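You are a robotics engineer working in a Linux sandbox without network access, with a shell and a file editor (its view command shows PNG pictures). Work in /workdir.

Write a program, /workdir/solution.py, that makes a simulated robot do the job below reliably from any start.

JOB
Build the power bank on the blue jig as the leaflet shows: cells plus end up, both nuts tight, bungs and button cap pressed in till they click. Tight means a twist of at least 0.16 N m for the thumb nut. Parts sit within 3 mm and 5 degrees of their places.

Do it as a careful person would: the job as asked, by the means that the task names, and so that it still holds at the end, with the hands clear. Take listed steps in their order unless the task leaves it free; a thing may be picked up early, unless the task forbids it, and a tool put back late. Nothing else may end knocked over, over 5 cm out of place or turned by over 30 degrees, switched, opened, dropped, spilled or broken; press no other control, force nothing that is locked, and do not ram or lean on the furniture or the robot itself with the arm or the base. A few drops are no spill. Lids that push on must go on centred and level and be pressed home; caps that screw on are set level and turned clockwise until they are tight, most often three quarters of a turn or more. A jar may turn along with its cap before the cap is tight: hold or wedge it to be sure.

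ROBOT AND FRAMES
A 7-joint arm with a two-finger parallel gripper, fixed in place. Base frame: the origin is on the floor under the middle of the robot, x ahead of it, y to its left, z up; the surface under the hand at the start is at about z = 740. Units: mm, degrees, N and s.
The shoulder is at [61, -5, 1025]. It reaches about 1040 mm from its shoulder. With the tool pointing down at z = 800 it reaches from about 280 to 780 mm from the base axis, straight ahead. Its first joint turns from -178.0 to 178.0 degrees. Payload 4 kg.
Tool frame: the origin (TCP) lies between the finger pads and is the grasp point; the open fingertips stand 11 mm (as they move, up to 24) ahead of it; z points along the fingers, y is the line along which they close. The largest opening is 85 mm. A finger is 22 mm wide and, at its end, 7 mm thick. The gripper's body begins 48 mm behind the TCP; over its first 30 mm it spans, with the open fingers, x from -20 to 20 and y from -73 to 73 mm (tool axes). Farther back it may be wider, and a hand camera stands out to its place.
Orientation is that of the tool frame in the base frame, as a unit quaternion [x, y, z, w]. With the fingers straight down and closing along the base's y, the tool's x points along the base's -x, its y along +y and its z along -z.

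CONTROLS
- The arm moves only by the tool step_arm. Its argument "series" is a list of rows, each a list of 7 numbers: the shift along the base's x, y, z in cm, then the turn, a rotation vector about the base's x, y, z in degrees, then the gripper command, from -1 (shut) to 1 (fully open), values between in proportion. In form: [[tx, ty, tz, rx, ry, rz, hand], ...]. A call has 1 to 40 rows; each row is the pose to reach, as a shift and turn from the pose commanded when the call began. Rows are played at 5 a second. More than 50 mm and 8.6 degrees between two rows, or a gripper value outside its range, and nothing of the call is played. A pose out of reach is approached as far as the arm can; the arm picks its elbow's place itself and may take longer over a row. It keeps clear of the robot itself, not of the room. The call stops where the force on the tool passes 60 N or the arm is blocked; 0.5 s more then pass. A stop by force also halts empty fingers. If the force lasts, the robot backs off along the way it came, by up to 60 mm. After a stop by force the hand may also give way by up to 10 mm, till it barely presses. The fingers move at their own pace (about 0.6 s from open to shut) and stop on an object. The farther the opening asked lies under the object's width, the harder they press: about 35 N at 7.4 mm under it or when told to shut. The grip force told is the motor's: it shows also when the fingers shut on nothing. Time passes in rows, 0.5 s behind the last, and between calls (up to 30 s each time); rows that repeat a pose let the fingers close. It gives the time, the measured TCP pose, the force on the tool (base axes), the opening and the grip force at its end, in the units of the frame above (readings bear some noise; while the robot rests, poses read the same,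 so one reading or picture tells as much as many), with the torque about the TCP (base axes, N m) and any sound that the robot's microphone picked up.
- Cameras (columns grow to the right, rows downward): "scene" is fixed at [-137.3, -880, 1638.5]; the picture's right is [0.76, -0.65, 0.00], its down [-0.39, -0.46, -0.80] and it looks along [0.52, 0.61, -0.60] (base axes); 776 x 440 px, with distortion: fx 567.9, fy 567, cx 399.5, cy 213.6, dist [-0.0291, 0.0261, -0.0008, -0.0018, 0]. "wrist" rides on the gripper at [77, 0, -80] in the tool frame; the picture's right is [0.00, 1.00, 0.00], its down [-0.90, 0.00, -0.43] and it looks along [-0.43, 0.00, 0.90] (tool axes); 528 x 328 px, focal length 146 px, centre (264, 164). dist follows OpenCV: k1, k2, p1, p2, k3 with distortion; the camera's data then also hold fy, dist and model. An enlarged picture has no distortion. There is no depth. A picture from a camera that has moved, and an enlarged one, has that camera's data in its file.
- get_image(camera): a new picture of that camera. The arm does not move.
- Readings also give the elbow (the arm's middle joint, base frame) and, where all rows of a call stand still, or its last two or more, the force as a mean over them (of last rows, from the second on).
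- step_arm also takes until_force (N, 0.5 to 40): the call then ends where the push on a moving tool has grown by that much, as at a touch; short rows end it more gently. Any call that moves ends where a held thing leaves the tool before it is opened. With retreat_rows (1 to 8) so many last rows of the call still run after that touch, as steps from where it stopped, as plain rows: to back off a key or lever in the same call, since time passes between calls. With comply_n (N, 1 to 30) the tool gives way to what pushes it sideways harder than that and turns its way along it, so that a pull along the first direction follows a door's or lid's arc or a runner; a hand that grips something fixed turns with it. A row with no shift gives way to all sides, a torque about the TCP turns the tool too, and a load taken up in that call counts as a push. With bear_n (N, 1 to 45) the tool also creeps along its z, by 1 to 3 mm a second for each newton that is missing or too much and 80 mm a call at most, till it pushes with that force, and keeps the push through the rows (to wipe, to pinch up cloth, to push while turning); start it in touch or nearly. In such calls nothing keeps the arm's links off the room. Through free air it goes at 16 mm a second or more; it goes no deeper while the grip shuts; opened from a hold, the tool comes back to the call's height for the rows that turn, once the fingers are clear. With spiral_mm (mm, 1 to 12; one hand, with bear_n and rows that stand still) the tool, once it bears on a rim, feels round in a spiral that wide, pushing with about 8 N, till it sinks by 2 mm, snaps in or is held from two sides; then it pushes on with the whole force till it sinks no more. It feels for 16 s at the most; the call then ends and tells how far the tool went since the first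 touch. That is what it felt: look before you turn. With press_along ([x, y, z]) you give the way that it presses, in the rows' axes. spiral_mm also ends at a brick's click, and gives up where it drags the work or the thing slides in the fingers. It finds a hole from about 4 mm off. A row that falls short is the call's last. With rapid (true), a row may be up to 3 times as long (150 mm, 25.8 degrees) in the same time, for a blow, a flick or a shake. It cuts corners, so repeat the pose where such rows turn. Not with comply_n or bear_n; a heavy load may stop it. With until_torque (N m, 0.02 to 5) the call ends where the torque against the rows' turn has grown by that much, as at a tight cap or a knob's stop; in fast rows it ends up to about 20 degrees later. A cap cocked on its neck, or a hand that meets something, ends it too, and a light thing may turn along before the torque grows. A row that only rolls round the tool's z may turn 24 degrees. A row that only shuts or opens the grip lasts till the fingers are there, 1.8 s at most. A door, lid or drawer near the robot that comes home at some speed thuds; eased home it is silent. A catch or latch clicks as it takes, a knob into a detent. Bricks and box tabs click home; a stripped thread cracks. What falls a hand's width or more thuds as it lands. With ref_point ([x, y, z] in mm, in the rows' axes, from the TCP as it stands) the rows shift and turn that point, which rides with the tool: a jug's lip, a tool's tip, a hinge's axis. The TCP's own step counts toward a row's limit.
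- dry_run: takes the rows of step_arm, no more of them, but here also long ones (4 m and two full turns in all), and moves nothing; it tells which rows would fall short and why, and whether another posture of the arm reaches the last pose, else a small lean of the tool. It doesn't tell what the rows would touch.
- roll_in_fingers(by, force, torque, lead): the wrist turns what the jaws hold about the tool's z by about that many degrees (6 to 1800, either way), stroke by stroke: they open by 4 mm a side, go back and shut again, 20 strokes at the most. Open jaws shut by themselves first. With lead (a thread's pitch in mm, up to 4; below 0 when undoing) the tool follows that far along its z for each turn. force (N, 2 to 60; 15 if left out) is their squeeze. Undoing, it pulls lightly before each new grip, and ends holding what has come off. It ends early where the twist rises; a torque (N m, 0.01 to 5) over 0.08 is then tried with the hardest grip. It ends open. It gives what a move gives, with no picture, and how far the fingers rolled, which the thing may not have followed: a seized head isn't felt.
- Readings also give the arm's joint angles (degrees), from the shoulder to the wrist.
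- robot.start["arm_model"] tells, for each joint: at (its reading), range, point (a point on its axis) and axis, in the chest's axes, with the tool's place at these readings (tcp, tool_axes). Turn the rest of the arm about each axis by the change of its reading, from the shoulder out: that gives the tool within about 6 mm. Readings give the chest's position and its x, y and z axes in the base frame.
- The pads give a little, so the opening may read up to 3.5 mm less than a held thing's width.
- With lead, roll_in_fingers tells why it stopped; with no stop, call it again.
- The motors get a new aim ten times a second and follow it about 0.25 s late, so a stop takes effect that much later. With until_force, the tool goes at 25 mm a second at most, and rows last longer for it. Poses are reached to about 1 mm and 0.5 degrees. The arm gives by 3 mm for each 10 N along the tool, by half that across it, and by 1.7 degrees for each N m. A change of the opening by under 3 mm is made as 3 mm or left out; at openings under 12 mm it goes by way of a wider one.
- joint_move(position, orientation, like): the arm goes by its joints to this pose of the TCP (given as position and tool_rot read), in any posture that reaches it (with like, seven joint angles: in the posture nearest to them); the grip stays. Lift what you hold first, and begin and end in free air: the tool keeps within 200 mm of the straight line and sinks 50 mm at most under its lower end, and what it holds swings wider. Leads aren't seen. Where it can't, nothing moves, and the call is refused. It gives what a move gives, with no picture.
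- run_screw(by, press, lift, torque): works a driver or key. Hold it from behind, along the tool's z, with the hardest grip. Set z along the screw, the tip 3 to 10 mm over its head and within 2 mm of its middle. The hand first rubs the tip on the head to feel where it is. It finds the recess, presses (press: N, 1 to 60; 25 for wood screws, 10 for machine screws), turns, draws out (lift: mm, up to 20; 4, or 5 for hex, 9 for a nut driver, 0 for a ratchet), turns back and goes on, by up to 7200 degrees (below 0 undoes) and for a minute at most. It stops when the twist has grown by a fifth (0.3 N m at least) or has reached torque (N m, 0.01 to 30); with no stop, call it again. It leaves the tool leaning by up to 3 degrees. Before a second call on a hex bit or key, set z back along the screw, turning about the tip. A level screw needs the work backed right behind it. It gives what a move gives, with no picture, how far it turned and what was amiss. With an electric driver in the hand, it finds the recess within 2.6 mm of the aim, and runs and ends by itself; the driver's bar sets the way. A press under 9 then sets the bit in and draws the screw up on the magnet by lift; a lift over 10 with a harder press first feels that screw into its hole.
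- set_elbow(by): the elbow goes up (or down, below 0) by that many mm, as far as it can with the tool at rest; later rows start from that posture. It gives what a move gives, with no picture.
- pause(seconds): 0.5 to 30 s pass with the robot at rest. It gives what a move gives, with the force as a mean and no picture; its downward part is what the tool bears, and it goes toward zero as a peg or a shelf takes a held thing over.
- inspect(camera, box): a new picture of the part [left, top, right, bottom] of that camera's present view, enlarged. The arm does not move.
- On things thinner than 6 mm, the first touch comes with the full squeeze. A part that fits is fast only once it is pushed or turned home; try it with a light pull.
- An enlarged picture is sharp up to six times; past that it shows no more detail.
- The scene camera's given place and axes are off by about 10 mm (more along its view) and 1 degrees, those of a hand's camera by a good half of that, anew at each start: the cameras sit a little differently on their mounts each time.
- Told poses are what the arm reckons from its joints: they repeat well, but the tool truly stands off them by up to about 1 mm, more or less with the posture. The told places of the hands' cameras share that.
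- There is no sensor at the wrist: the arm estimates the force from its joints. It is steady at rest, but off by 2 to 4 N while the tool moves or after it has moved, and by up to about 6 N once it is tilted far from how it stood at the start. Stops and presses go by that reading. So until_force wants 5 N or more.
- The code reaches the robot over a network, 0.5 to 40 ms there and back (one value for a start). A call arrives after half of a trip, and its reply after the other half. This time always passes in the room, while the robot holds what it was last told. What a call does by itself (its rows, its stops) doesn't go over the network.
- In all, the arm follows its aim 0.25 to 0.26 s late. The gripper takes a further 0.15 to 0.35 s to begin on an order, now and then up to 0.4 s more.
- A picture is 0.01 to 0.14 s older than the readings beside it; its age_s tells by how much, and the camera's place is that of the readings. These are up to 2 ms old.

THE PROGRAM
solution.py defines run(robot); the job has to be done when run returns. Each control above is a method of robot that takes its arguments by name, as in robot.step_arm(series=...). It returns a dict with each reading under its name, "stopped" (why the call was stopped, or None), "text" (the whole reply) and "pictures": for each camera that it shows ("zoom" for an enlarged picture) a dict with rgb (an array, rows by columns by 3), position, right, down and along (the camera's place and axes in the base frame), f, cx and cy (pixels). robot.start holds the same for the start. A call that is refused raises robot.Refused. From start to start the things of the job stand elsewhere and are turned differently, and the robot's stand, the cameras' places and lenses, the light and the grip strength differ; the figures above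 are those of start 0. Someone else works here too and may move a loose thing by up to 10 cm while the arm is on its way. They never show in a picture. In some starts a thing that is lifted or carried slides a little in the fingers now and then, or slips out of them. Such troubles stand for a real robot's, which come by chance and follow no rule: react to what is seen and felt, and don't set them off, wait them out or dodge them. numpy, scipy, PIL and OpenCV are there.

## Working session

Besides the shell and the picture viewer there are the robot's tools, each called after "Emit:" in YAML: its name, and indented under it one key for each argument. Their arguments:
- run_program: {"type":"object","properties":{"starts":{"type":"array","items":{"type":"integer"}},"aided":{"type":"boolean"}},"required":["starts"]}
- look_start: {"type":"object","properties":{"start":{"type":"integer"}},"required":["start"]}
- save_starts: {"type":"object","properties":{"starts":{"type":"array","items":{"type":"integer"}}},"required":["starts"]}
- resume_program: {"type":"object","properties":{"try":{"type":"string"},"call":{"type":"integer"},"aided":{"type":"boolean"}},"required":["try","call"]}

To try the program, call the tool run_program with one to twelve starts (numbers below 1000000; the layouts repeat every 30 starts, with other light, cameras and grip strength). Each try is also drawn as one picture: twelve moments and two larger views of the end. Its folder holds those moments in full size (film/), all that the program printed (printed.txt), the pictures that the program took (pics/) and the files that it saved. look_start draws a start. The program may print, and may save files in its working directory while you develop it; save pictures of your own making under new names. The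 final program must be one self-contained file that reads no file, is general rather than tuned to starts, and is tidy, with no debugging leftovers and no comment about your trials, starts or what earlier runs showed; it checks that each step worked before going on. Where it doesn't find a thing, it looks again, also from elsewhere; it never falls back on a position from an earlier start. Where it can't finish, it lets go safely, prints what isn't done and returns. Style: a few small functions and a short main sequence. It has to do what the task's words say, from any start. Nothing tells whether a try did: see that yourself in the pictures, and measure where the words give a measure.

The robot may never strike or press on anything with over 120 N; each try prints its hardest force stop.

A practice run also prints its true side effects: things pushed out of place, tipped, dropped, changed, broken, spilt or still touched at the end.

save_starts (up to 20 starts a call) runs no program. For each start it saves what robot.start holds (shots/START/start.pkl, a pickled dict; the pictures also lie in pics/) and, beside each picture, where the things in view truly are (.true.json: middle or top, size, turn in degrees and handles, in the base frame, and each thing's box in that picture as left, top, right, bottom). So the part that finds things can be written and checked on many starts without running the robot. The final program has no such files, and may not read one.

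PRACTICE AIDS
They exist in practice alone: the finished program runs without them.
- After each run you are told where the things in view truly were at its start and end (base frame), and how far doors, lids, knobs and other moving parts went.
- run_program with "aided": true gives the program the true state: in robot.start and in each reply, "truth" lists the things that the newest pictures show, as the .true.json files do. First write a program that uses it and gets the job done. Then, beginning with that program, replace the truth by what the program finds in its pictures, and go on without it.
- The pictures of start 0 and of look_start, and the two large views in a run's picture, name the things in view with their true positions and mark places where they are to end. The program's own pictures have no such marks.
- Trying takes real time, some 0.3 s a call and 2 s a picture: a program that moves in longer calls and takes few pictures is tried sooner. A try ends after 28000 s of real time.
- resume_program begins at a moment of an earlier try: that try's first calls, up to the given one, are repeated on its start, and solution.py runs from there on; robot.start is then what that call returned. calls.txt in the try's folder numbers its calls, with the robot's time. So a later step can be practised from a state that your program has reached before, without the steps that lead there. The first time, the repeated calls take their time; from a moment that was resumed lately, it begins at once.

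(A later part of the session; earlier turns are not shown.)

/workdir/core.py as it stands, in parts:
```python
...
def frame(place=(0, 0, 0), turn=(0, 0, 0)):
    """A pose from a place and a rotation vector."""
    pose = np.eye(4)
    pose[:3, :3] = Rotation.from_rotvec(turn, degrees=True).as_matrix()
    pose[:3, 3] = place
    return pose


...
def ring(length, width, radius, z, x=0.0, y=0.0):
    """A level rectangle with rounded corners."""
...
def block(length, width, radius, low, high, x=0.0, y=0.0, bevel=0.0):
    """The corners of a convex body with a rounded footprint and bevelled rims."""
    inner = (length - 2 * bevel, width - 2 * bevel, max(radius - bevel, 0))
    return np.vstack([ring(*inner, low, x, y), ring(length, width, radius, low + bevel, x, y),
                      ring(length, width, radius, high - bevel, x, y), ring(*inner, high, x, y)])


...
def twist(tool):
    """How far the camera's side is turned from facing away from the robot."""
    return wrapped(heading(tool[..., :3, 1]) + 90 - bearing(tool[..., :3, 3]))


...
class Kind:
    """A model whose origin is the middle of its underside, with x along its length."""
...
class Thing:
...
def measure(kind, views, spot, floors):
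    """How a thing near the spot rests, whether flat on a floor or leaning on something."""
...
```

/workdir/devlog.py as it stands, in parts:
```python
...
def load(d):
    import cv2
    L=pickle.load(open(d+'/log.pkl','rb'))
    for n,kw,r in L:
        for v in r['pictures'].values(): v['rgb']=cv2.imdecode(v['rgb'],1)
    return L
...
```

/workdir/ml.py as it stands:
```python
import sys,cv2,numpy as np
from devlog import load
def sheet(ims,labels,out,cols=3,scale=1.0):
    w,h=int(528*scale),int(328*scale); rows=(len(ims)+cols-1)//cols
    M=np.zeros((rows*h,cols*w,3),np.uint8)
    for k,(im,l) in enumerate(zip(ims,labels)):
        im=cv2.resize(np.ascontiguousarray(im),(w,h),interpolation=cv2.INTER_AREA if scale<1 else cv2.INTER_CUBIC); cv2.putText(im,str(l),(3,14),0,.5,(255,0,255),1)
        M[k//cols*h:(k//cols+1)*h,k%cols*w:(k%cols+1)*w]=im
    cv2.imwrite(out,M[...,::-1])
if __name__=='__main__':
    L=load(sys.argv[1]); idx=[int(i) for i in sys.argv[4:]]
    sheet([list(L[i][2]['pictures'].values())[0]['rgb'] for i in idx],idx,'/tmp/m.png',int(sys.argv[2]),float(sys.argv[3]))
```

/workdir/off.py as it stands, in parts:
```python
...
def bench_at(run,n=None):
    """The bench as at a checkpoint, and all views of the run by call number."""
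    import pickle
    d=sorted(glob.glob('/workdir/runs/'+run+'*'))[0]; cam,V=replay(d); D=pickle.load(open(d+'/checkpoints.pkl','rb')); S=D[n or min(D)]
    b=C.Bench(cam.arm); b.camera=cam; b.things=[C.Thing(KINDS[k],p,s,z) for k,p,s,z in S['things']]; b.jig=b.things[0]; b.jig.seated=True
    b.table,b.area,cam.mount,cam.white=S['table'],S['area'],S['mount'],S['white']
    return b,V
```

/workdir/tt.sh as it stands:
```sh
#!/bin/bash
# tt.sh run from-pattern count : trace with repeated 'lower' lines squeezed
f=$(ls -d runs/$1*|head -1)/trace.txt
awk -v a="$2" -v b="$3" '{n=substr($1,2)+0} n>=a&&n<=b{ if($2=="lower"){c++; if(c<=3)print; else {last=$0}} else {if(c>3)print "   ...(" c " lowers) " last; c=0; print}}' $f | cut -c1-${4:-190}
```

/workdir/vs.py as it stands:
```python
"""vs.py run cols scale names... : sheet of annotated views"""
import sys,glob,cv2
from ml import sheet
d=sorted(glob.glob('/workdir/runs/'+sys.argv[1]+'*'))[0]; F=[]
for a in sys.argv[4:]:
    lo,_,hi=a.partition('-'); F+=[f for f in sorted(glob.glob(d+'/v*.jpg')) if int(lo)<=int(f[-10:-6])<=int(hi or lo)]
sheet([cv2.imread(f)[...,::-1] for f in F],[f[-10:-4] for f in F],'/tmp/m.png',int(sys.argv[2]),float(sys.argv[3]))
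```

```bash
cd /workdir; grep -n "=====\|checkpoint" runs/021_start3/trace.txt | tail -n 8; n=$(grep "===== button" runs/021_start3/trace.txt | tr -d '[]' | cut -d' ' -f1); ./tt.sh 021_start3 $((n-30)) $((n+150)) 330 | grep -v "measure\|hover\| grip "
```

```text
185:[364] checkpoint 364
186:[364] ===== thumb nut -69
207:[410] checkpoint 410
208:[410] ===== thumb nut 69
234:[461] checkpoint 461
235:[461] ===== button cap 0
283:[545] checkpoint 545
284:[545] ===== bung -32
[438] plan 1.43 22.4 [11, 11] drop 0 tool z [0.0, 0.0, -1.0] [0.0, -0.0, -1.0] held [0.0, -0.0, 25.36]
[442] lower [0] end [0.17, -0.32, -0.04] False [0.2, 1.1, 0.6] [-0.31, -0.18, -0.06] 33.1
[446] held 0.76 shift [0.24, -0.1, -0.39] turn [0.0, -0.04, -0.0] 22.8
[446] held 0.77 shift [0.3, -0.1, -0.48] turn [0.0, 1.26, 0.0] 22.8
[446] guide rod(547.1,174.3,862.6 y-0.0 t0.0 s0.53) [-0.18, 0.87, 0.0]
[448] lower [11, 0] end [1.17, 0.64, 11.65] True [-0.6, 1.3, 0.4] [-0.38, -0.27, -0.04] 22.8
[450] lower [11.65, 0.0] end [1.45, 0.24, 11.75] True [-1.2, 1.1, -0.2] [-0.32, -0.22, -0.23] 22.8
[452] lower [11.75, 0.0] end [-0.39, -0.26, 11.45] True [-0.4, 0.7, 1.7] [-0.37, -0.22, -0.23] 22.8
   ...(4 lowers) [454] lower [11.45, 0.0] end [0.11, -0.14, 4.95] True [-0.7, 1.7, 1.6] [-0.39, -0.36, -0.2] 22.8
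[455] roll [0.77, -0.66, 2.75]  | fingers rolled: 920.0 | strokes: 6
[456] roll [-0.43, 0.14, 1.15]  | fingers rolled: 900.0 | strokes: 6
[457] roll [-0.13, -0.56, 0.35]  | fingers rolled: 320.0 | strokes: 4 | stopped: the twist at the wrist rose to the torque asked for
[458] roll [-0.53, -0.46, 0.65]  | fingers rolled: 2.0 | strokes: 2 | stopped: the twist at the wrist rose to the torque asked for
[461] confirm nut(546.5,173.9,867.7 y90.0 t0.0 s0.68) [-0.84, 0.48, 0.11]
[461] checkpoint 461
[461] ===== button cap 0
[468] plan 1.64 14 [11, 11] drop 0.3 tool z [-0.0, -0.0, -1.0] [0.0, -0.0, -1.0] held [0.0, -0.0, 31.49]
[472] lower [0] end [-0.18, 0.74, 0.22] False [-0.7, 1.3, 2.3] [-0.27, -0.19, -0.1] 24.8
[477] held 0.66 shift [0.02, -0.03, -0.02] turn [0.0, -0.05, 0.0] 13.9
[477] held 0.68 shift [-0.42, -0.02, 0.3] turn [0.0, -1.55, -0.0] 13.9
[477] guide lid(547.6,104.9,857.6 y89.9 t0.0 s0.64) [0.44, 0.44, -0.0]
[479] lower [6.5, -3.0] end [0.1, 0.18, 0.31] True [-1.3, 0.4, 0.9] [-0.13, -0.31, -0.15] 13.9
[482] lower [6.5, -3.0] end [0.1, 0.28, 0.31] True [-0.2, 2.0, 1.9] [-0.32, -0.06, -0.01] 13.9
[483] press [0.7, 0.38, -0.69]  [230.0, -220.0] | the tool went since the first touch: [0.3, 0.1, -0.9] | chest position: [-0.2, -0.1, 1024.9] | chest axes: [[1.0, 0.0, 0.0002], [0.0, 1.0, 0.0001], [-0.0002, -0.0001, 1.0]]
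[485] lower [6.5, -3.0] end [0.2, 0.28, 0.51] True [-1.6, 1.7, 1.1] [-0.26, -0.21, -0.15] 13.9
[486] press [0.9, 0.48, -0.69]  [230.0, -220.0] | the tool went since the first touch: [0.1, 0.1, -1.0] | chest position: [-0.1, -0.0, 1024.9] | chest axes: [[1.0, 0.0, 0.0002], [0.0, 1.0, 0.0], [-0.0002, 0.0, 1.0]]
[487] TROUBLE the part did not click
[489] held 0.68 shift [0.08, -0.05, -0.04] turn [-0.0, -0.13, 0.0] 13.9
[489] held 0.72 shift [-0.53, -0.03, 0.43] turn [-0.0, -2.0, 0.0] 13.9
[491] lower [1.3, -3.0] end [-0.1, 0.12, -0.47] True [-0.7, 1.7, 2.5] [-0.27, -0.22, -0.14] 13.9
[500] plan 1.62 14 [11, 11] drop 0.3 tool z [-0.0, -0.0, -1.0] [0.0, -0.0, -1.0] held [0.0, -0.0, 31.49]
[504] lower [0] end [-0.14, 0.07, 0.27] False [0.1, 2.1, 1.5] [-0.44, -0.21, -0.17] 24.8
[508] held 0.69 shift [0.1, -0.04, -0.02] turn [0.0, -0.05, -0.0] 13.7
[508] held 0.72 shift [-0.38, -0.04, 0.36] turn [-0.0, -1.41, -0.0] 13.7
[508] guide lid(547.6,104.9,857.6 y89.9 t0.0 s0.71) [0.46, 0.44, 0.0]
[510] lower [6.5, -3.0] end [0.19, 0.26, 0.05] True [-0.5, 1.4, 1.9] [-0.4, -0.17, -0.01] 13.7
[513] lower [6.5, -3.0] end [-0.31, 0.06, 0.15] True [-1.0, 2.2, 2.4] [-0.44, -0.23, -0.1] 13.7
[516] lower [6.5, -3.0] end [0.49, 0.16, 0.15] True [-0.7, 0.2, 1.7] [-0.16, -0.19, -0.2] 13.7
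[517] press [0.69, 0.66, -1.05]  [230.0, -220.0] | the tool went since the first touch: [0.1, 0.3, -0.9] | chest position: [-0.2, -0.1, 1024.9] | chest axes: [[1.0, 0.0, 0.0002], [0.0, 1.0, 0.0001], [-0.0002, -0.0001, 1.0]]
[518] TROUBLE the part did not click
[520] held 0.69 shift [0.05, -0.03, -0.07] turn [-0.0, -0.11, 0.0] 13.7
[520] held 0.71 shift [-0.56, -0.01, 0.42] turn [-0.0, -1.84, 0.0] 13.7
[522] lower [1.3, -3.0] end [0.2, 0.19, -0.69] True [-0.4, 0.5, 1.4] [-0.25, -0.22, -0.03] 13.7
[531] plan 1.68 14 [11, 11] drop 0.3 tool z [-0.0, -0.0, -1.0] [0.0, -0.0, -1.0] held [0.0, -0.0, 31.49]
[535] lower [0] end [0.33, 0.09, 0.17] False [0.2, 1.4, 1.4] [-0.28, -0.15, -0.13] 24.8
[539] held 0.67 shift [-0.14, 0.0, 0.06] turn [-0.0, -0.02, 0.0] 13.9
[539] held 0.68 shift [-0.9, -0.0, 0.77] turn [-0.0, -1.58, 0.0] 13.9
[539] guide lid(547.5,104.8,857.6 y89.9 t0.0 s0.70) [0.32, 0.36, 0.01]
[541] lower [6.5, -3.0] end [0.04, 0.15, 0.46] True [-0.3, 2.0, 2.2] [-0.36, -0.29, -0.08] 13.9
[542] press [0.94, 0.15, -0.64]  [220.0, -220.0] | the tool went since the first touch: [0.2, -0.3, -0.9] | chest position: [-0.0, -0.0, 1024.9] | chest axes: [[1.0, 0.0, 0.0], [0.0, 1.0, 0.0], [0.0, 0.0, 1.0]] | heard: snap | stopped in row 10: it sank and bears again, or is held from two sides; the commanded pose is now the me
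[545] confirm cap(548.0,104.9,863.1 y89.9 t0.0 s0.72) [0.82, 0.42, -0.17]
[545] checkpoint 545
[545] ===== bung -32
[551] plan 6.33 19.0 [11, 11] drop 0 tool z [-0.3, 0.57, -0.77] [0.71, -0.3, -0.64] held [-6.26, -0.0, 31.78]
[555] lower [0] end [-0.12, 0.01, -0.34] False [-3.2, 1.2, 3.4] [-0.68, -0.66, -0.24] 29.5
[560] held 0.74 shift [0.15, -0.11, -0.15] turn [0.02, -0.02, -0.03] 18.8
[560] held 0.69 shift [-0.07, -0.09, 0.01] turn [0.01, -1.55, -0.01] 18.8
[562] lower [1, -3] end [-0.23, 0.46, 0.35] True [2.8, 0.8, 1.9] [0.03, 0.34, -0.19] 18.8
[571] plan 1.05 12 [11, 11] drop 0 tool z [-0.01, 0.0, -1.0] [0.0, -0.0, -1.0] held [0.0, -0.0, 32.6]
[576] lower [0] end [-0.02, -0.35, 0.14] False [1.1, 1.3, 0.6] [-0.26, 0.08, -0.14] 22.8
[580] held 0.46 shift [-0.25, 0.05, -0.23] turn [-0.0, -0.01, 0.0] 12.0
[580] held 0.59 shift [1.03, 0.06, -1.64] turn [-0.0, -1.38, 0.0] 12.0
[580] guide lid(547.6,104.6,857.6 y89.9 t0.0 s0.46) [0.45, 0.12, 0.0]
[582] lower [7, -3] end [0.37, -0.07, 9.03] True [-0.5, 1.1, 0.0] [-0.24, -0.01, -0.07] 12.0
[584] lower [9.03, -3.0] end [-0.35, 0.43, 8.73] True [-0.9, 1.8, 1.6] [-0.22, -0.11, -0.1] 12.0
[586] lower [8.73, -3.0] end [0.61, 0.73, 8.33] True [-0.3, 0.8, 0.4] [-0.23, -0.18, -0.17] 12.0
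```

```bash
cd /workdir && rm -f /tmp/m.png; grep " lower" runs/021_start3/trace.txt | awk '{n=substr($1,2)+0} n>=582&&n<=645' | sed 's/.*end \[//; s/\].*//' | tr '\n' '|'; echo; python - <<'E'
import sys; sys.path.insert(0,'/workdir')
import pickle
L=pickle.load(open('runs/021_start3/log.pkl','rb'))
for n in (480,483,542): print(n,L[n][0],{k:v for k,v in L[n][1].items() if k!='series'},L[n][2]['stopped'],L[n][2]['wrist_force'],L[n][2]['time_s']-L[n-1][2]['time_s'],L[n][2].get('heard'))
E
python vs.py 021_start3 3 1 477 545 580 571-574
```

```text
0.37, -0.07, 9.03|-0.35, 0.43, 8.73|0.61, 0.73, 8.33|0.5, -0.44, 9.03|-0.44, 0.07, 8.23|0.29, -0.8, 8.93|-0.7, 0.29, 9.23|0.46, 0.06, 7.93|-0.18, -0.21, 8.93|-0.02, 0.3, 8.53|0.39, -0.37, 8.43|0.18, 0.1, 9.13|-0.37, 0.15, 7.83|0.38, -0.01, 8.83|0.23, -0.33, 8.93|0.7, 0.3, 7.73|-0.41, -0.1, 8.93|0.64, -0.48, 8.93|-0.45, 0.06, 9.13|0.07, -0.07, 9.13|-0.05, -0.34, 8.13|0.4, 0.41, 8.83|0.31, -0.12, 8.83|1.12, 0.28, 8.03|-0.48, 0.24, 8.83|0.42, 0.12, 8.83|-0.09, -0.52, 9.03|0.49, -0.24, 8.93|0.22, -0.22, 8.43|-0.06, 0.56, 9.03|0.23, -0.53, 8.83|
480 step_arm {'bear_n': 35, 'spiral_mm': 1, 'press_along': [0, 0, -1]} stopped in row 10: it sank and bears again, or is held from two sides; the commanded pose is now the measured one [-0.7, 0.4, 2.7] 7.2000000000000455 None
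483 step_arm {'bear_n': 35, 'spiral_mm': 1, 'press_along': [0, 0, -1]} None [-1.5, -0.2, 8.5] 17.09999999999991 None
542 step_arm {'bear_n': 35, 'spiral_mm': 1, 'press_along': [0, 0, -1]} stopped in row 10: it sank and bears again, or is held from two sides; the commanded pose is now the measured one [-1.7, 2.6, 1.5] 5.7000000000000455 snap
```

View /tmp/m.png

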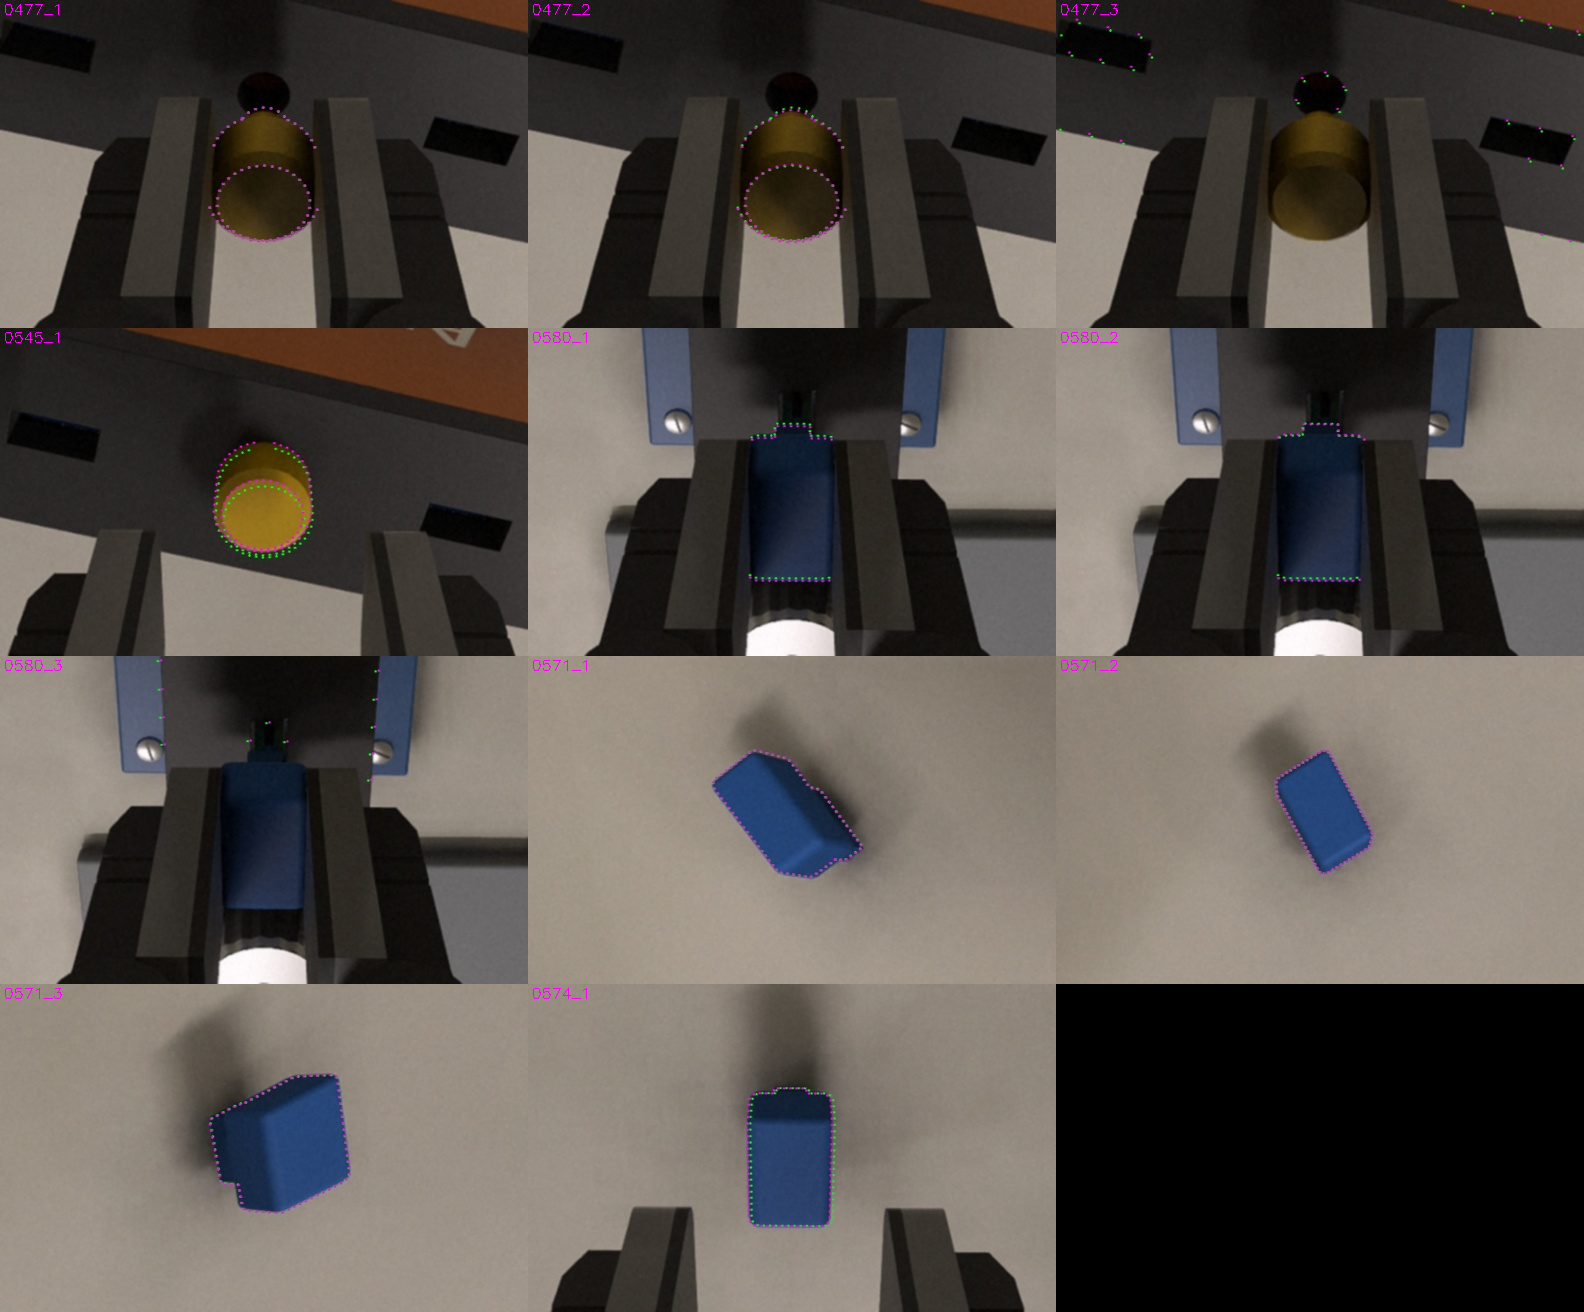

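```bash
cd /workdir && ls old; for r in runs/0*_start0; do n=$(grep -c snap $r/printed.txt $r/trace.txt 2>/dev/null | tr '\n' ' '); echo $r $n; done; python - <<'E'
import sys,glob,pickle; sys.path.insert(0,'/workdir')
for d in sorted(glob.glob('runs/0*_start0')):
    try: L=pickle.load(open(d+'/log.pkl','rb'))
    except Exception: continue
    for i,(n,kw,r) in enumerate(L):
        if r.get('heard') and 'snap' in str(r['heard']):
            print(d,i)
            for j in range(max(i-4,1),i+1):
                n,kw,r=L[j]
                if 'position' in r: print('   ',j,n,{k:v for k,v in kw.items() if k!='series'},r['position'],r['wrist_force'],(r['stopped'] or '')[:50],r.get('heard'))
E
```

```text
10_geom.py
cal0.py
cal1.py
m1.py
m2.py
m3.py
m4.py
m5.py
runs/002_start0 runs/002_start0/printed.txt:0
runs/003_start0 runs/003_start0/printed.txt:0
runs/004_start0 runs/004_start0/printed.txt:0
runs/005_start0 runs/005_start0/printed.txt:0
runs/006_start0 runs/006_start0/printed.txt:0
runs/008_start0 runs/008_start0/printed.txt:0
runs/009_start0 runs/009_start0/printed.txt:0
runs/010_start0 runs/010_start0/printed.txt:0
runs/011_start0 runs/011_start0/printed.txt:0
runs/013_start0 runs/013_start0/printed.txt:0 runs/013_start0/trace.txt:0
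runs/014_start0 runs/014_start0/printed.txt:0 runs/014_start0/trace.txt:0
runs/015_start0 runs/015_start0/printed.txt:0 runs/015_start0/trace.txt:0
runs/016_start0 runs/016_start0/printed.txt:0
runs/017_start0 runs/017_start0/printed.txt:0
runs/018_start0 runs/018_start0/printed.txt:0 runs/018_start0/trace.txt:2
runs/018_start0 345
    341 step_arm {} [546.1, 4.1, 898.1] [-1.2, 0.2, 0.6]  None
    343 step_arm {} [545.0, 5.0, 897.3] [-0.8, -0.8, 0.4]  None
    344 step_arm {'until_force': 6} [545.3, 4.7, 886.6] [-1.9, -0.8, 1.6] stopped in row 10: the force on the tool changed b None
    345 step_arm {'bear_n': 35, 'spiral_mm': 2, 'press_along': [0, 0, -1]} [545.3, 4.5, 885.3] [-2.0, 1.0, 0.7] stopped in row 10: it sank and bears again, or is  snap
runs/018_start0 386
    382 step_arm {} [546.1, -27.8, 900.4] [-1.0, -0.4, 1.5]  None
    384 step_arm {} [546.1, -26.7, 895.4] [-0.8, 0.6, 1.3]  None
    385 step_arm {'until_force': 6} [546.5, -26.7, 893.2] [-1.7, -0.6, 2.7] stopped in row 5: the force on the tool changed by None
    386 step_arm {'bear_n': 35, 'spiral_mm': 2, 'press_along': [0, 0, -1]} [546.0, -27.3, 887.0] [-2.1, 0.1, 2.6] stopped in row 10: it sank and bears again, or is  snap
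```

```bash
cd /workdir && ./tt.sh 018_start0 338 460 250 | grep -v "measure\|hover\| grip " | tail -n 28; n=$(grep "===== bung" runs/021_start6/trace.txt | tr -d '[]' | cut -d' ' -f1); grep "held\|guide" runs/021_start6/trace.txt | tail -n 12;  grep " lower" runs/021_start6/trace.txt | tail -n 33 | sed 's/.*end \[//; s/\].*//' | awk '{printf "%s ",$3}'; echo; n=$(grep "===== button" runs/021_start6/trace.txt | tr -d '[]' | cut -d' ' -f1); ./tt.sh 021_start6 $n $((n+26)) 250
```

```text
[338] lower [0] end [0.25, 0.45, -0.05] False [-1.5, 0.1, -0.3] [0.17, -0.16, 0.14] 25.2
[342] held 0.63 shift [-0.42, 0.24, 0.34] turn [0.0, 0.02, 0.0] 13.6
[342] held 0.7 shift [-1.22, 0.22, 1.17] turn [0.01, -2.88, 0.0] 13.6
[342] guide lid(544.4,4.4,855.1 y90.4 t0.0 s0.58) [-1.9, 0.0, 0.04]
[344] lower [6, -3] end [0.67, 0.07, 0.88] True [-1.9, -0.8, 1.6] [0.09, -0.02, 0.14] 13.6
[345] press [0.67, -0.13, -0.42]  [230.0, -230.0]
[348] seated cap(546.4,3.9,862.6 y90.4 t0.0 s0.85) [0.14, -0.46, 1.41]
[348] checkpoint 348
[348] ===== bung -32
[354] examine bung(380.5,-454.2,745.2 y153.0 t89.9 s0.67) bung(380.7,-454.1,746.4 y152.6 t89.9 s0.79) bung(380.7,-454.1,746.4 y152.6 t89.6 s0.79)
[354] plan 5.43 19.0 [11, 11] drop 0.26 tool z [-0.4, -0.77, -0.5] [-0.43, 0.25, -0.87] held [-0.0, -0.0, 31.35]
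[359] lower [0] end [0.37, 0.26, 0.11] False [-2.7, 1.4, 1.3] [0.55, -0.11, 0.76] 29.6
[364] held 0.77 shift [-0.05, 0.25, 0.14] turn [0.02, -0.04, -0.02] 19.2
[364] held 0.77 shift [-0.42, 0.26, 0.62] turn [0.02, -1.34, -0.01] 19.2
[366] lower [1, -3] end [0.24, 0.07, 0.56] True [-0.4, 0.0, 0.4] [-0.03, 0.01, -0.06] 19.2
[374] examine bung(407.4,-253.7,748.0 y-120.0 t0.1 s0.79) bung(407.6,-253.7,748.5 y60.9 t0.1 s0.86) bung(407.6,-253.7,748.5 y60.9 t0.8 s0.86)
[374] plan 1.18 12 [11, 11] drop 0 tool z [-0.0, 0.0, -1.0] [-0.0, -0.0, -1.0] held [0.0, -0.0, 32.6]
[379] lower [0] end [0.15, -0.3, 0.43] False [-1.5, 0.2, 0.6] [0.02, -0.32, 0.26] 22.8
[383] held 0.43 shift [-0.33, 0.13, -0.41] turn [-0.0, -0.0, -0.0] 12.0
[383] held 0.57 shift [0.72, 0.24, -1.47] turn [0.0, -1.96, -0.0] 12.0
[383] guide lid(545.6,4.4,855.0 y90.4 t0.0 s0.21) [-0.68, -0.0, 0.0]
[385] lower [7, -3] end [0.42, -0.43, 9.64] True [-1.7, -0.6, 2.7] [0.04, -0.05, 0.13] 12.0
[386] press [-0.08, -1.03, 3.44]  [260.0, -140.0]
[389] seated bung(545.4,-27.9,863.5 y90.6 t0.4 s0.82) [-1.12, -0.27, 3.46]
[389] checkpoint 389
[389] ===== bung 32
[394] examine bung(704.4,-275.6,746.9 y113.5 t90.1 s0.50) bung(707.5,-275.0,748.8 y117.7 t179.9 s0.44) bung(707.0,-275.2,751.9 y117.9 t174.4 s0.48)
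[1731] plan 9.16 12 [11, 11] drop 0 tool z [-0.0, 0.0, -1.0] [-0.0, 0.0, -1.0] held [0.0, -0.0, 32.6]
[1741] held 0.51 shift [-0.05, 0.03, -0.16] turn [-0.0, 0.0, 0.0] 12.0
[1741] held 0.65 shift [1.21, 0.01, -1.46] turn [-0.0, -1.49, 0.0] 12.0
[1741] guide lid(546.3,105.6,856.7 y90.2 t0.0 s0.43) [0.15, 0.0, 0.01]
[1806] held 0.78 shift [0.01, -0.0, -0.06] turn [0.0, -0.04, 0.0] 12.0
[1806] held 0.77 shift [-0.06, -0.07, 0.03] turn [0.0, -0.25, -0.0] 12.0
[1817] plan 9.2 12 [11, 11] drop 0 tool z [0.0, -0.0, -1.0] [-0.0, 0.0, -1.0] held [0.0, -0.0, 32.6]
[1828] held 0.47 shift [-0.24, -0.05, -0.19] turn [-0.0, -0.0, 0.0] 12.0
[1828] held 0.7 shift [1.28, -0.05, -1.78] turn [-0.0, -1.3, 0.0] 12.0
[1828] guide lid(546.7,106.0,856.6 y90.2 t0.0 s0.50) [0.57, 0.38, -0.0]
[1893] held 0.81 shift [0.03, 0.0, -0.11] turn [-0.0, -0.02, 0.0] 12.0
[1893] held 0.78 shift [-0.04, -0.06, -0.01] turn [-0.0, -0.09, 0.0] 12.0
0.08 8.91 8.81 8.01 9.21 6.81 8.71 8.81 7.91 9.21 9.01 8.31 9.11 6.61 9.01 9.21 8.31 9.21 9.11 8.61 9.11 6.61 9.01 9.11 9.01 9.21 6.61 9.11 8.91 8.51 9.01 9.01 2.34 
[542] confirm nut(545.3,174.0,866.7 y89.9 t0.0 s0.66) [-0.6, -0.6, 0.08]
[542] checkpoint 542
[542] ===== button cap 0
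[554] measure cap(610.7,-253.6,762.5 y180.0 t90.0 s0.29) cap(610.7,-253.6,762.5 y180.0 t90.0 s0.29)
```

```bash
cd /workdir && rm -f /tmp/m.png; grep "stock" runs/021_start6/trace.txt | sed 's/ jig.*bung(\(.*\)/ \1/' | cut -c1-260; awk '{n=substr($1,2)+0} n>=543&&n<=900' runs/021_start6/trace.txt | grep "measure\|around\|TROUB\|plan" | cut -c1-130 | head -40; python vs.py 021_start6 4 0.7 543-575
```

```text
[50] stock 418.5,-227.3,745.7 y-0.5 t90.0 s0.75) cap(613.0,-259.9,755.6 y-1.7 t0.0 s0.56) nut(411.8,-88.2,745.8 y-2.1 t0.1 s0.72) nut(623.1,20.0,745.9 y-2.2 t0.1 s0.65) spacer(727.1,67.2,744.3 y0.1 t0.1 s0.66) spacer(481.8,-147.0,744.0 y1.1 t0.0 s0.58)
[621] stock 418.8,-228.1,745.4 y-0.4 t89.8 s0.74) cap(613.6,-259.6,755.7 y-0.5 t0.1 s0.59)
[753] stock 419.8,-230.3,745.5 y-135.8 t90.0 s0.61) cap(613.7,-260.5,755.6 y-1.2 t0.3 s0.59)
[554] measure cap(610.7,-253.6,762.5 y180.0 t90.0 s0.29) cap(610.7,-253.6,762.5 y180.0 t90.0 s0.29)
[633] measure cap(615.2,-263.3,753.4 y3.5 t0.2 s0.67) cap(615.3,-263.5,753.2 y-3.8 t1.0 s0.67)
[633] plan 2.13 14 [11, 11] drop 0 tool z [0.0, -0.0, -1.0] [-0.0, 0.0, -1.0] held [0.0, -0.0, 32.99]
[640] TROUBLE the fingers met something by the button cap
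[653] measure cap(613.6,-260.6,755.4 y-3.4 t0.2 s0.66) cap(614.2,-261.6,755.0 y-5.4 t12.7 s0.62)
[653] plan 1.68 14 [11, 11] drop 0.3 tool z [0.0, -0.0, -1.0] [-0.0, 0.0, -1.0] held [0.0, -0.0, 31.49]
[661] TROUBLE the fingers met something by the button cap
[673] measure cap(615.7,-263.4,759.0 y66.8 t180.0 s0.47) cap(613.0,-259.8,758.9 y69.8 t148.6 s0.44)
[673] plan 7.19 14 [11, 11] drop 4.66 tool z [0.8, -0.34, -0.5] [-0.43, 0.26, -0.87] held [1.2, 0.0, 17.59]
[680] TROUBLE the fingers met something by the button cap
[693] measure cap(608.7,-256.3,754.5 y-113.7 t90.0 s0.29) cap(608.7,-256.3,754.5 y-113.7 t90.0 s0.29)
[762] measure cap(618.7,-265.8,751.2 y36.7 t0.3 s0.68) cap(618.8,-265.9,751.2 y37.9 t1.2 s0.69)
[762] plan 2.18 14 [11, 11] drop 0 tool z [0.0, -0.0, -1.0] [-0.0, 0.0, -1.0] held [0.0, -0.0, 32.99]
[769] TROUBLE the fingers met something by the button cap
[779] measure cap(617.8,-264.9,752.0 y44.7 t0.1 s0.71) cap(618.0,-265.1,751.8 y45.1 t1.2 s0.72)
[779] plan 2.23 14 [11, 11] drop 0 tool z [0.0, -0.0, -1.0] [-0.0, 0.0, -1.0] held [0.0, -0.0, 32.99]
[786] TROUBLE the fingers met something by the button cap
[796] measure cap(615.0,-261.6,754.6 y-1.9 t0.2 s0.66) cap(614.9,-261.5,754.9 y-4.3 t11.9 s0.61)
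[796] plan 1.75 14 [11, 11] drop 0.3 tool z [0.0, -0.0, -1.0] [-0.0, 0.0, -1.0] held [0.0, -0.0, 31.49]
[804] TROUBLE the fingers met something by the button cap
[814] measure cap(616.4,-263.0,753.1 y-15.3 t0.2 s0.72) cap(616.6,-263.2,753.2 y-15.5 t12.5 s0.62)
[814] plan 1.8 14 [11, 11] drop 0.3 tool z [0.0, -0.0, -1.0] [-0.0, 0.0, -1.0] held [0.0, -0.0, 31.49]
[821] TROUBLE the fingers met something by the button cap
[831] measure cap(614.4,-261.1,754.9 y-3.4 t0.2 s0.66) cap(614.3,-261.0,755.2 y-7.2 t11.7 s0.60)
[831] plan 1.83 14 [11, 11] drop 0.3 tool z [0.0, -0.0, -1.0] [-0.0, 0.0, -1.0] held [0.0, -0.0, 31.49]
[840] TROUBLE the fingers met something by the button cap
[850] measure cap(614.1,-261.0,755.3 y-2.5 t0.2 s0.67) cap(614.1,-261.0,755.6 y-3.3 t12.0 s0.62)
[850] plan 1.87 14 [11, 11] drop 0.3 tool z [0.0, -0.0, -1.0] [-0.0, 0.0, -1.0] held [0.0, -0.0, 31.49]
[857] TROUBLE the fingers met something by the button cap
[867] measure cap(614.4,-261.0,755.2 y-1.2 t0.2 s0.68) cap(613.3,-260.1,756.5 y-3.0 t11.9 s0.61)
[867] plan 1.9 14 [11, 11] drop 0.3 tool z [0.0, -0.0, -1.0] [-0.0, 0.0, -1.0] held [0.0, -0.0, 31.49]
[898] TROUBLE the part did not click
```

View /tmp/m.png

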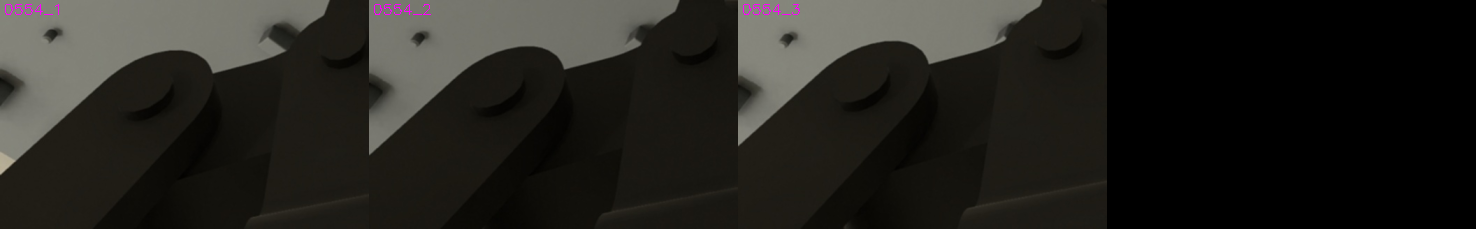

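```bash
cd /workdir && python - <<'E'
import sys,pickle; sys.path.insert(0,'/workdir')
import core as C, numpy as np
from scipy.spatial.transform import Rotation as R
L=pickle.load(open('runs/021_start6/log.pkl','rb'))
for j in list(range(538,562))+list(range(624,640)):
    n,kw,r=L[j]
    if 'position' in r and n!='inspect':
        P=C.frame(r['position'],R.from_quat(r['tool_rot']).as_rotvec(degrees=True))
        print(j,n[:6],len(kw.get('series',[])),np.round(kw.get('series',[[0]*7])[-1],0)[:6],r['position'],P[:3,2].round(1),round(C.twist(P)),np.round(r['joint angles']).astype(int),(r['stopped'] or '')[:60], 'short' in r['text'])
E
```

```text
538 roll_i 0 [0 0 0 0 0 0] [545.5, 173.3, 886.9] [ 0. -0. -1.] -175 [  45   41   43   87  -30   64 -151] the twist at the wrist rose to the torque asked for False
539 roll_i 0 [0 0 0 0 0 0] [545.3, 173.7, 887.1] [-0.  0. -1.] 173 [  46   42   46   87  -32   65 -161] the twist at the wrist rose to the torque asked for False
540 step_a 3 [0. 0. 0. 0. 0. 0.] [545.3, 173.7, 887.1] [-0.  0. -1.] 173 [  46   42   46   87  -32   65 -161]  False
541 step_a 5 [0. 0. 3. 0. 0. 0.] [545.3, 173.8, 917.1] [-0.  0. -1.] 173 [  46   40   47   84  -30   69 -162]  False
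543 step_a 20 [   2.  -35.   -0.    6.    5. -132.] [583.0, 26.9, 916.4] [-0.  0. -1.] 133 [  36   79  114   81  -82  117 -176]  True
544 step_a 17 [-11. -21.  -6.   1.  -4. -86.] [580.9, 22.2, 916.3] [-0.  0. -1.] 132 [  36   79  114   82  -82  117 -175]  True
545 set_el 0 [0 0 0 0 0 0] [580.9, 22.4, 916.3] [-0.  0. -1.] 132 [  36   79  114   82  -82  117 -175]  False
547 step_a 20 [  -4.  -18.   -0.   11.   -2. -118.] [579.9, 20.3, 915.3] [-0.  0. -1.] 132 [  36   79  114   82  -82  117 -175]  True
548 step_a 11 [ -3.  -6.  -4.  -0.  -3. -41.] [578.7, 19.6, 915.8] [-0.  0. -1.] 132 [  36   79  114   83  -81  117 -176]  True
549 set_el 0 [0 0 0 0 0 0] [578.7, 19.5, 915.6] [-0.  0. -1.] 132 [  36   79  114   83  -81  117 -176]  False
551 step_a 20 [   3.   -7.   -0.    8.   -4. -144.] [577.8, 18.8, 915.4] [-0.  0. -1.] 132 [  36   79  114   83  -81  117 -175]  True
552 step_a 6 [  0.  -1.  -6.  -0.  -1. -14.] [576.9, 18.2, 915.4] [-0.  0. -1.] 131 [  36   79  114   84  -81  117 -175]  True
553 set_el 0 [0 0 0 0 0 0] [577.0, 18.1, 915.4] [-0.  0. -1.] 131 [  36   79  114   84  -81  117 -175]  False
555 step_a 20 [ -17.  -48.    7.    9.   -4. -150.] [575.7, 14.8, 915.5] [-0.  0. -1.] 131 [  36   79  114   84  -81  117 -175]  True
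556 step_a 2 [-2. -2.  0. -0. -0. -8.] [560.4, 0.5, 918.0] [-0.  0. -1.] 128 [  36   79  115   88  -80  117 -175]  True
557 set_el 0 [0 0 0 0 0 0] [560.6, 0.5, 918.1] [-0.  0. -1.] 128 [  36   79  115   88  -80  117 -175]  False
559 step_a 20 [  -8.  -14.    5.   19.   -5. -112.] [559.3, -1.0, 918.1] [-0.  0. -1.] 128 [  35   79  115   88  -80  118 -175]  True
560 step_a 8 [ -4.  -4.   2.  -0.  -6. -40.] [556.7, -2.5, 918.0] [-0.  0. -1.] 127 [  35   79  115   89  -80  117 -176]  True
561 set_el 0 [0 0 0 0 0 0] [556.9, -2.6, 918.3] [-0.  0. -1.] 127 [  35   79  115   89  -80  117 -176]  False
624 set_el 0 [0 0 0 0 0 0] [504.9, -18.7, 923.2] [ 0.1  0.1 -1. ] 115 [  37   78  119  104  -76  117 -175]  False
626 step_a 20 [   2.  -16.   -1.   14.   -2. -114.] [504.2, -20.7, 923.2] [ 0.1  0.1 -1. ] 115 [  37   78  119  104  -76  117 -175]  True
627 step_a 8 [ -0.  -3.  -4.   1.  -2. -23.] [502.7, -21.6, 922.6] [ 0.1  0.1 -1. ] 115 [  36   78  119  104  -76  117 -175]  True
628 set_el 0 [0 0 0 0 0 0] [502.7, -21.6, 922.7] [ 0.1  0.1 -1. ] 115 [  36   78  119  104  -76  117 -175]  False
630 step_a 20 [  10.   -4.   -5.   12.   -2. -136.] [502.6, -22.9, 922.0] [ 0.1  0.1 -1. ] 114 [  36   78  119  104  -76  117 -176]  True
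631 step_a 2 [ 0.  0. -2.  0.  0.  0.] [502.1, -23.1, 902.5] [ 0.1  0.1 -1. ] 114 [  37   78  116  106  -77  114 -176]  False
632 set_el 0 [0 0 0 0 0 0] [502.0, -22.9, 902.4] [ 0.1  0.1 -1. ] 114 [  37   78  116  106  -77  114 -176]  False
634 step_a 20 [  9. -16.   1.   1.   5. -98.] [502.4, -24.6, 915.5] [ 0.1  0.1 -1. ] 114 [  36   79  119  105  -77  117 -175]  True
635 step_a 11 [  2.  -8. -11.   2.   0. -40.] [501.2, -26.6, 915.7] [ 0.1  0.1 -1. ] 114 [  36   79  119  106  -77  117 -175]  True
636 set_el 0 [0 0 0 0 0 0] [501.3, -26.4, 915.7] [ 0.1  0.1 -1. ] 114 [  36   79  119  106  -77  117 -175]  False
638 step_a 19 [  11.  -24.  -12.    4.    8. -137.] [501.0, -28.0, 915.5] [ 0.1  0.1 -1. ] 114 [  36   79  119  106  -77  117 -175]  True
639 step_a 40 [  6. -13.  -7.   2.   4. -74.] [499.8, -30.8, 913.4] [ 0.1  0.1 -1. ] 114 [  35   79  119  106  -77  117 -175]  True
```

```bash
cd /workdir && python - <<'E'
import sys,pickle; sys.path.insert(0,'/workdir')
import numpy as np
for s in (3,6):
    L=pickle.load(open(f'runs/021_start{s}/log.pkl','rb'))
    for j,(n,kw,r) in enumerate(L[:540]):
        if n=='step_arm' and 'short' in r['text']: print(s,j,[l[:150] for l in r['text'].split('\n') if 'short' in l][0],np.round(r['joint angles']).astype(int))
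    print(sum(n=='set_elbow' for n,_,_ in L[:540]), L[540][2]['time_s'])
E
for s in 3 6; do grep confirm runs/021_start$s/trace.txt | sed 's/.*confirm //; s/(.* s/ /; s/)//' | tr '\n' ';'; echo; grep -B4 "TROUBLE.*moved" runs/021_start$s/trace.txt | cut -c1-170;  grep -A3 "TROUBLE.*moved" runs/021_start$s/trace.txt | grep measure | cut -c1-170; done;  n=$(grep "===== contact" runs/021_start6/trace.txt | tr -d '[]' | cut -d' ' -f1); ./tt.sh 021_start6 $n $((n+130)) 150 | grep -v "grip\|slid"| head -32
```

```text
3 1395.7
6 497 out of reach, approached as far as the arm can: row 7 (row 7: joint 4 at its end (1 is at the shoulder); short by 9.0 mm and 3.0 degrees) [-36  -9  16 145 -31  27  65]
6 498 out of reach, approached as far as the arm can: row 1 (row 1: joint 4 at its end (1 is at the shoulder); short by 37.0 mm and 0.0 degrees) [-51  -8   4 145 -36  28  71]
2 1307.5
cradle 0.52 [-0.07, -0.24, 0.17];cell 0.67 [-0.57, -0.61, -0.02];cell 0.62 [-0.22, -0.22, -0.01];cell 0.63 [-0.7, 0.33, -0.16];cell 0.54 [-0.73, 0.09, 0.35];cell 0.55 [0.28, -0.19, 0.47];cell 0.61 [0.3, 0.58, 0.06];pillar 0.44 [0.3, 0.39, 0.54];pillar 0.55 [0.45, 0.47, 0.38];bar 0.72 [0.32, 0.23, -0.1];spacer 0.62 [0.49, -0.28, 1.37];spacer 0.71 [1.13, 0.53, 1.69];board 0.44 [0.57, -0.53, -0.29];sleeve 0.62 [0.91, -0.0, -0.88];lid 0.51 [0.46, 0.19, 0.17];nut 0.65 [-0.23, 0.5, 0.36];nut 0.68 [-0.84, 0.48, 0.11];cap 0.72 [0.82, 0.42, -0.17];
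[364] ===== thumb nut -69
[371] measure nut(616.8,-363.0,746.9 y-0.3 t0.3 s0.67) nut(616.7,-363.0,746.9 y0.1 t2.1 s0.68)
[371] plan 1.5 22.4 [11, 11] drop 0 tool z [0.0, 0.01, -1.0] [0.0, -0.0, -1.0] held [0.0, -0.0, 25.36]
[373] hover nut(616.3,-362.5,746.9 y-0.4 t0.3 s0.16) [-0.49, 0.44, 0.0]
[373] TROUBLE the thumb nut has moved
[380] measure nut(612.8,-355.2,751.8 y59.0 t90.0 s0.15) nut(618.7,-354.0,754.2 y-171.9 t49.1 s0.16)
[392] measure nut(546.1,-427.7,747.0 y10.2 t0.4 s0.69) nut(546.1,-427.7,747.0 y7.1 t2.4 s0.67)
cradle 0.52 [0.35, 0.38, 0.37];cell 0.71 [0.13, -0.31, -0.14];cell 0.58 [-0.15, 0.04, 0.54];cell 0.60 [-0.43, 0.22, -0.07];cell 0.57 [-0.09, 0.27, 0.27];cell 0.60 [-0.47, -0.07, 0.04];cell 0.79 [-0.13, -0.43, -0.21];pillar 0.44 [-0.56, 0.34, 0.68];pillar 0.84 [-0.15, -0.6, 1.04];bar 0.72 [0.75, 0.03, 0.22];spacer 0.60 [0.14, 0.08, 1.68];spacer 0.62 [0.67, 0.62, 1.81];board 0.50 [0.07, 0.18, 0.0];sleeve 0.63 [0.42, -0.0, -1.3];lid 0.56 [0.17, 0.08, 0.13];nut 0.67 [-0.27, -0.23, -0.43];nut 0.66 [-0.6, -0.6, 0.08];cap 0.74 [0.48, -0.25, -0.39];
[370] ===== spacer -69
[377] measure spacer(482.2,-147.1,744.4 y-118.3 t0.3 s0.65) spacer(482.1,-147.1,744.4 y-118.6 t1.3 s0.65)
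[377] plan 1.99 11.7 [11, 11] drop 0 tool z [-0.0, 0.0, -1.0] [-0.0, 0.0, -1.0] held [0.0, -0.0, 25.6]
[379] hover spacer(481.9,-147.3,744.4 y-118.3 t0.3 s0.08) [-0.32, -0.18, 0.0]
[379] TROUBLE the spacer has moved
[386] measure spacer(489.6,-139.4,744.0 y-0.0 t0.0 s0.07) spacer(486.7,-144.0,744.8 y-32.6 t19.2 s0.07)
[398] measure spacer(495.5,-90.1,744.3 y-4.6 t0.1 s0.64) spacer(495.4,-90.0,744.3 y-41.6 t1.3 s0.64)
[262] confirm pillar(545.8,174.0,799.7 y90.2 t0.0 s0.84) [-0.15, -0.6, 1.04]
[262] checkpoint 262
[262] ===== contact bar 0
[269] measure bar(557.0,-151.1,760.1 y86.4 t0.1 s0.41) bar(557.0,-151.2,760.0 y86.4 t0.2 s0.41)
[269] plan 0.52 24 [11, 11] drop 0 tool z [-0.0, 0.0, -1.0] [-0.0, 0.0, -1.0] held [0.0, -0.0, 19.28]
[271] hover bar(557.1,-151.6,760.0 y86.4 t0.2 s0.50) [0.08, -0.53, -0.03]
[273] lower [0] end [-0.19, -0.49, 0.08] False [1.0, -0.7, -0.3] [0.05, 0.05, -0.03] 35.6
[278] held 0.48 shift [0.09, 0.01, -0.1] turn [0.0, -0.03, 0.02] 24.0
[278] held 0.51 shift [-2.29, 0.0, -0.77] turn [0.0, -0.94, 0.01] 24.0
[278] guide rod(545.9,175.4,861.6 y-0.0 t0.0 s0.50) [-0.04, 0.85, 0.0]
[280] lower [50, -3] end [0.68, 0.66, 50.59] True [-0.5, 0.5, 0.7] [-0.29, -0.2, 0.04] 24.0
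[282] lower [50.59, -3.0] end [-0.14, -0.74, 49.99] True [-0.2, 0.2, 1.8] [-0.22, -0.08, 0.04] 24.0
[284] lower [49.99, -3.0] end [-0.08, 0.36, 50.49] True [0.9, -0.4, 0.0] [-0.05, 0.24, -0.03] 24.0
   ...(31 lowers) [340] lower [50.09, -3.0] end [0.04, 0.0, 49.99] True [0.2, -0.6, 0.3] [0.03, -0.01, 0.05] 24.0
[340] TROUBLE the part did not go in
[344] held 0.47 shift [0.05, -0.05, 0.18] turn [0.0, -0.07, -0.06] 24.0
[344] held 0.52 shift [-2.85, -0.07, -0.34] turn [-0.0, -1.31, -0.03] 24.0
[346] lower [1, -3] end [0.85, -0.3, -0.21] True [-0.3, 0.5, -0.3] [0.05, -0.29, 0.13] 24.0
[356] measure bar(558.1,-144.5,760.1 y86.4 t0.2 s0.79) bar(558.1,-144.4,760.0 y86.4 t0.3 s0.78)
[356] plan 0.58 24 [11, 11] drop 0 tool z [-0.0, -0.0, -1.0] [-0.0, 0.0, -1.0] held [0.0, -0.0, 19.28]
[359] hover bar(558.1,-144.5,760.0 y86.4 t0.2 s0.78) [0.05, -0.02, -0.06]
[361] lower [0] end [0.24, -0.04, 0.08] False [-0.5, -1.4, 0.5] [0.18, -0.05, 0.08] 34.8
[365] held 0.71 shift [0.29, -0.11, -0.13] turn [-0.0, 0.07, -0.05] 24.0
[365] held 0.72 shift [0.35, -0.1, -0.34] turn [-0.0, 0.24, -0.05] 24.0
[365] guide rod(546.1,175.2,861.6 y-0.0 t0.0 s0.45) [0.2, 0.57, 0.0]
[367] lower [50, -3] end [0.62, -0.16, -0.18] False [-2.4, 0.2, 4.8] [-0.18, -0.04, -0.08] 24.0
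[370] confirm bar(546.9,105.6,826.4 y90.1 t0.0 s0.72) [0.75, 0.03, 0.22]
[370] checkpoint 370
[370] ===== spacer -69
[377] measure spacer(482.2,-147.1,744.4 y-118.3 t0.3 s0.65) spacer(482.1,-147.1,744.4 y-118.6 t1.3 s0.65)
[377] plan 1.99 11.7 [11, 11] drop 0 tool z [-0.0, 0.0, -1.0] [-0.0, 0.0, -1.0] held [0.0, -0.0, 25.6]
[379] hover spacer(481.9,-147.3,744.4 y-118.3 t0.3 s0.08) [-0.32, -0.18, 0.0]
```

```bash
cd /workdir && grep real runs/019*/printed.txt | cut -c1-80; grep stock runs/021_start6/trace.txt | head -1 | grep -o "bar([^)]*)"; cat > t1.py <<'E'
from ds import *
C.say=lambda *a:None
import re
b,V=bench_at('021_start3',545)
sets=[]
tr=open('runs/021_start3/trace.txt').read()
for m in list(re.finditer(r'\[(\d+)\] measure bung\(([-\d.]+),([-\d.]+),([-\d.]+)',tr))[:5]:
    n=int(m[1]); vs=[V[k] for k in sorted(V) if k<=n][-3:]; p=np.array(list(map(float,m.groups()[1:])))
    sets.append((C.measure(C.BUNG,vs,p,np.array([b.table])).pose,vs))
b2,V2=bench_at('021_start3',545)
hv=V[580]; held=None
def model(L,W,r,bev,lo,H,sl,sw): return C.Kind('bung',C.BLUE,[C.block(L,W,r,lo,H,bevel=bev),C.block(sl,sw,0,0,8)],marks=[C.ring(sl,sw,0,0)[::-1]])
def score(p):
    k=model(*p); return np.mean([C.fit(C.Thing(k,P),vs,C.TIPPED,1).score for P,vs in sets])
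p=np.array([19,12,1.4,1.4,7,16,12.5,5]); best=score(p); print(best)
for step in (.4,.2,.1):
    for it in range(2):
        for i in range(8):
            for d in (step,-step):
                q=p.copy(); q[i]+=d; s=score(q)
                if s>best: best,p=s,q
    print(best,p)
E
python t1.py
```

```text
runs/019_start1/printed.txt:real time 837 calls 395 pics 85
runs/019_start2/printed.txt:real time 641 calls 302 pics 98
runs/019_start3/printed.txt:real time 2379 calls 693 pics 122
runs/019_start4/printed.txt:real time 640 calls 265 pics 76
runs/019_start5/printed.txt:real time 2357 calls 824 pics 127
runs/019_start6/printed.txt:real time 597 calls 237 pics 69
bar(557.0,-145.0,760.0 y86.4 t0.2 s0.82)
0.7711577729158895
0.8093619662473506 [19.  12.   1.8  1.   7.  16.  12.5  4.6]
0.8093619662473506 [19.  12.   1.8  1.   7.  16.  12.5  4.6]
0.8093619662473506 [19.  12.   1.8  1.   7.  16.  12.5  4.6]
```

```bash
cd /workdir && rm -f /tmp/m.png; python vs.py 021_start6 3 0.8 269 278
```

```text
(no output)
```

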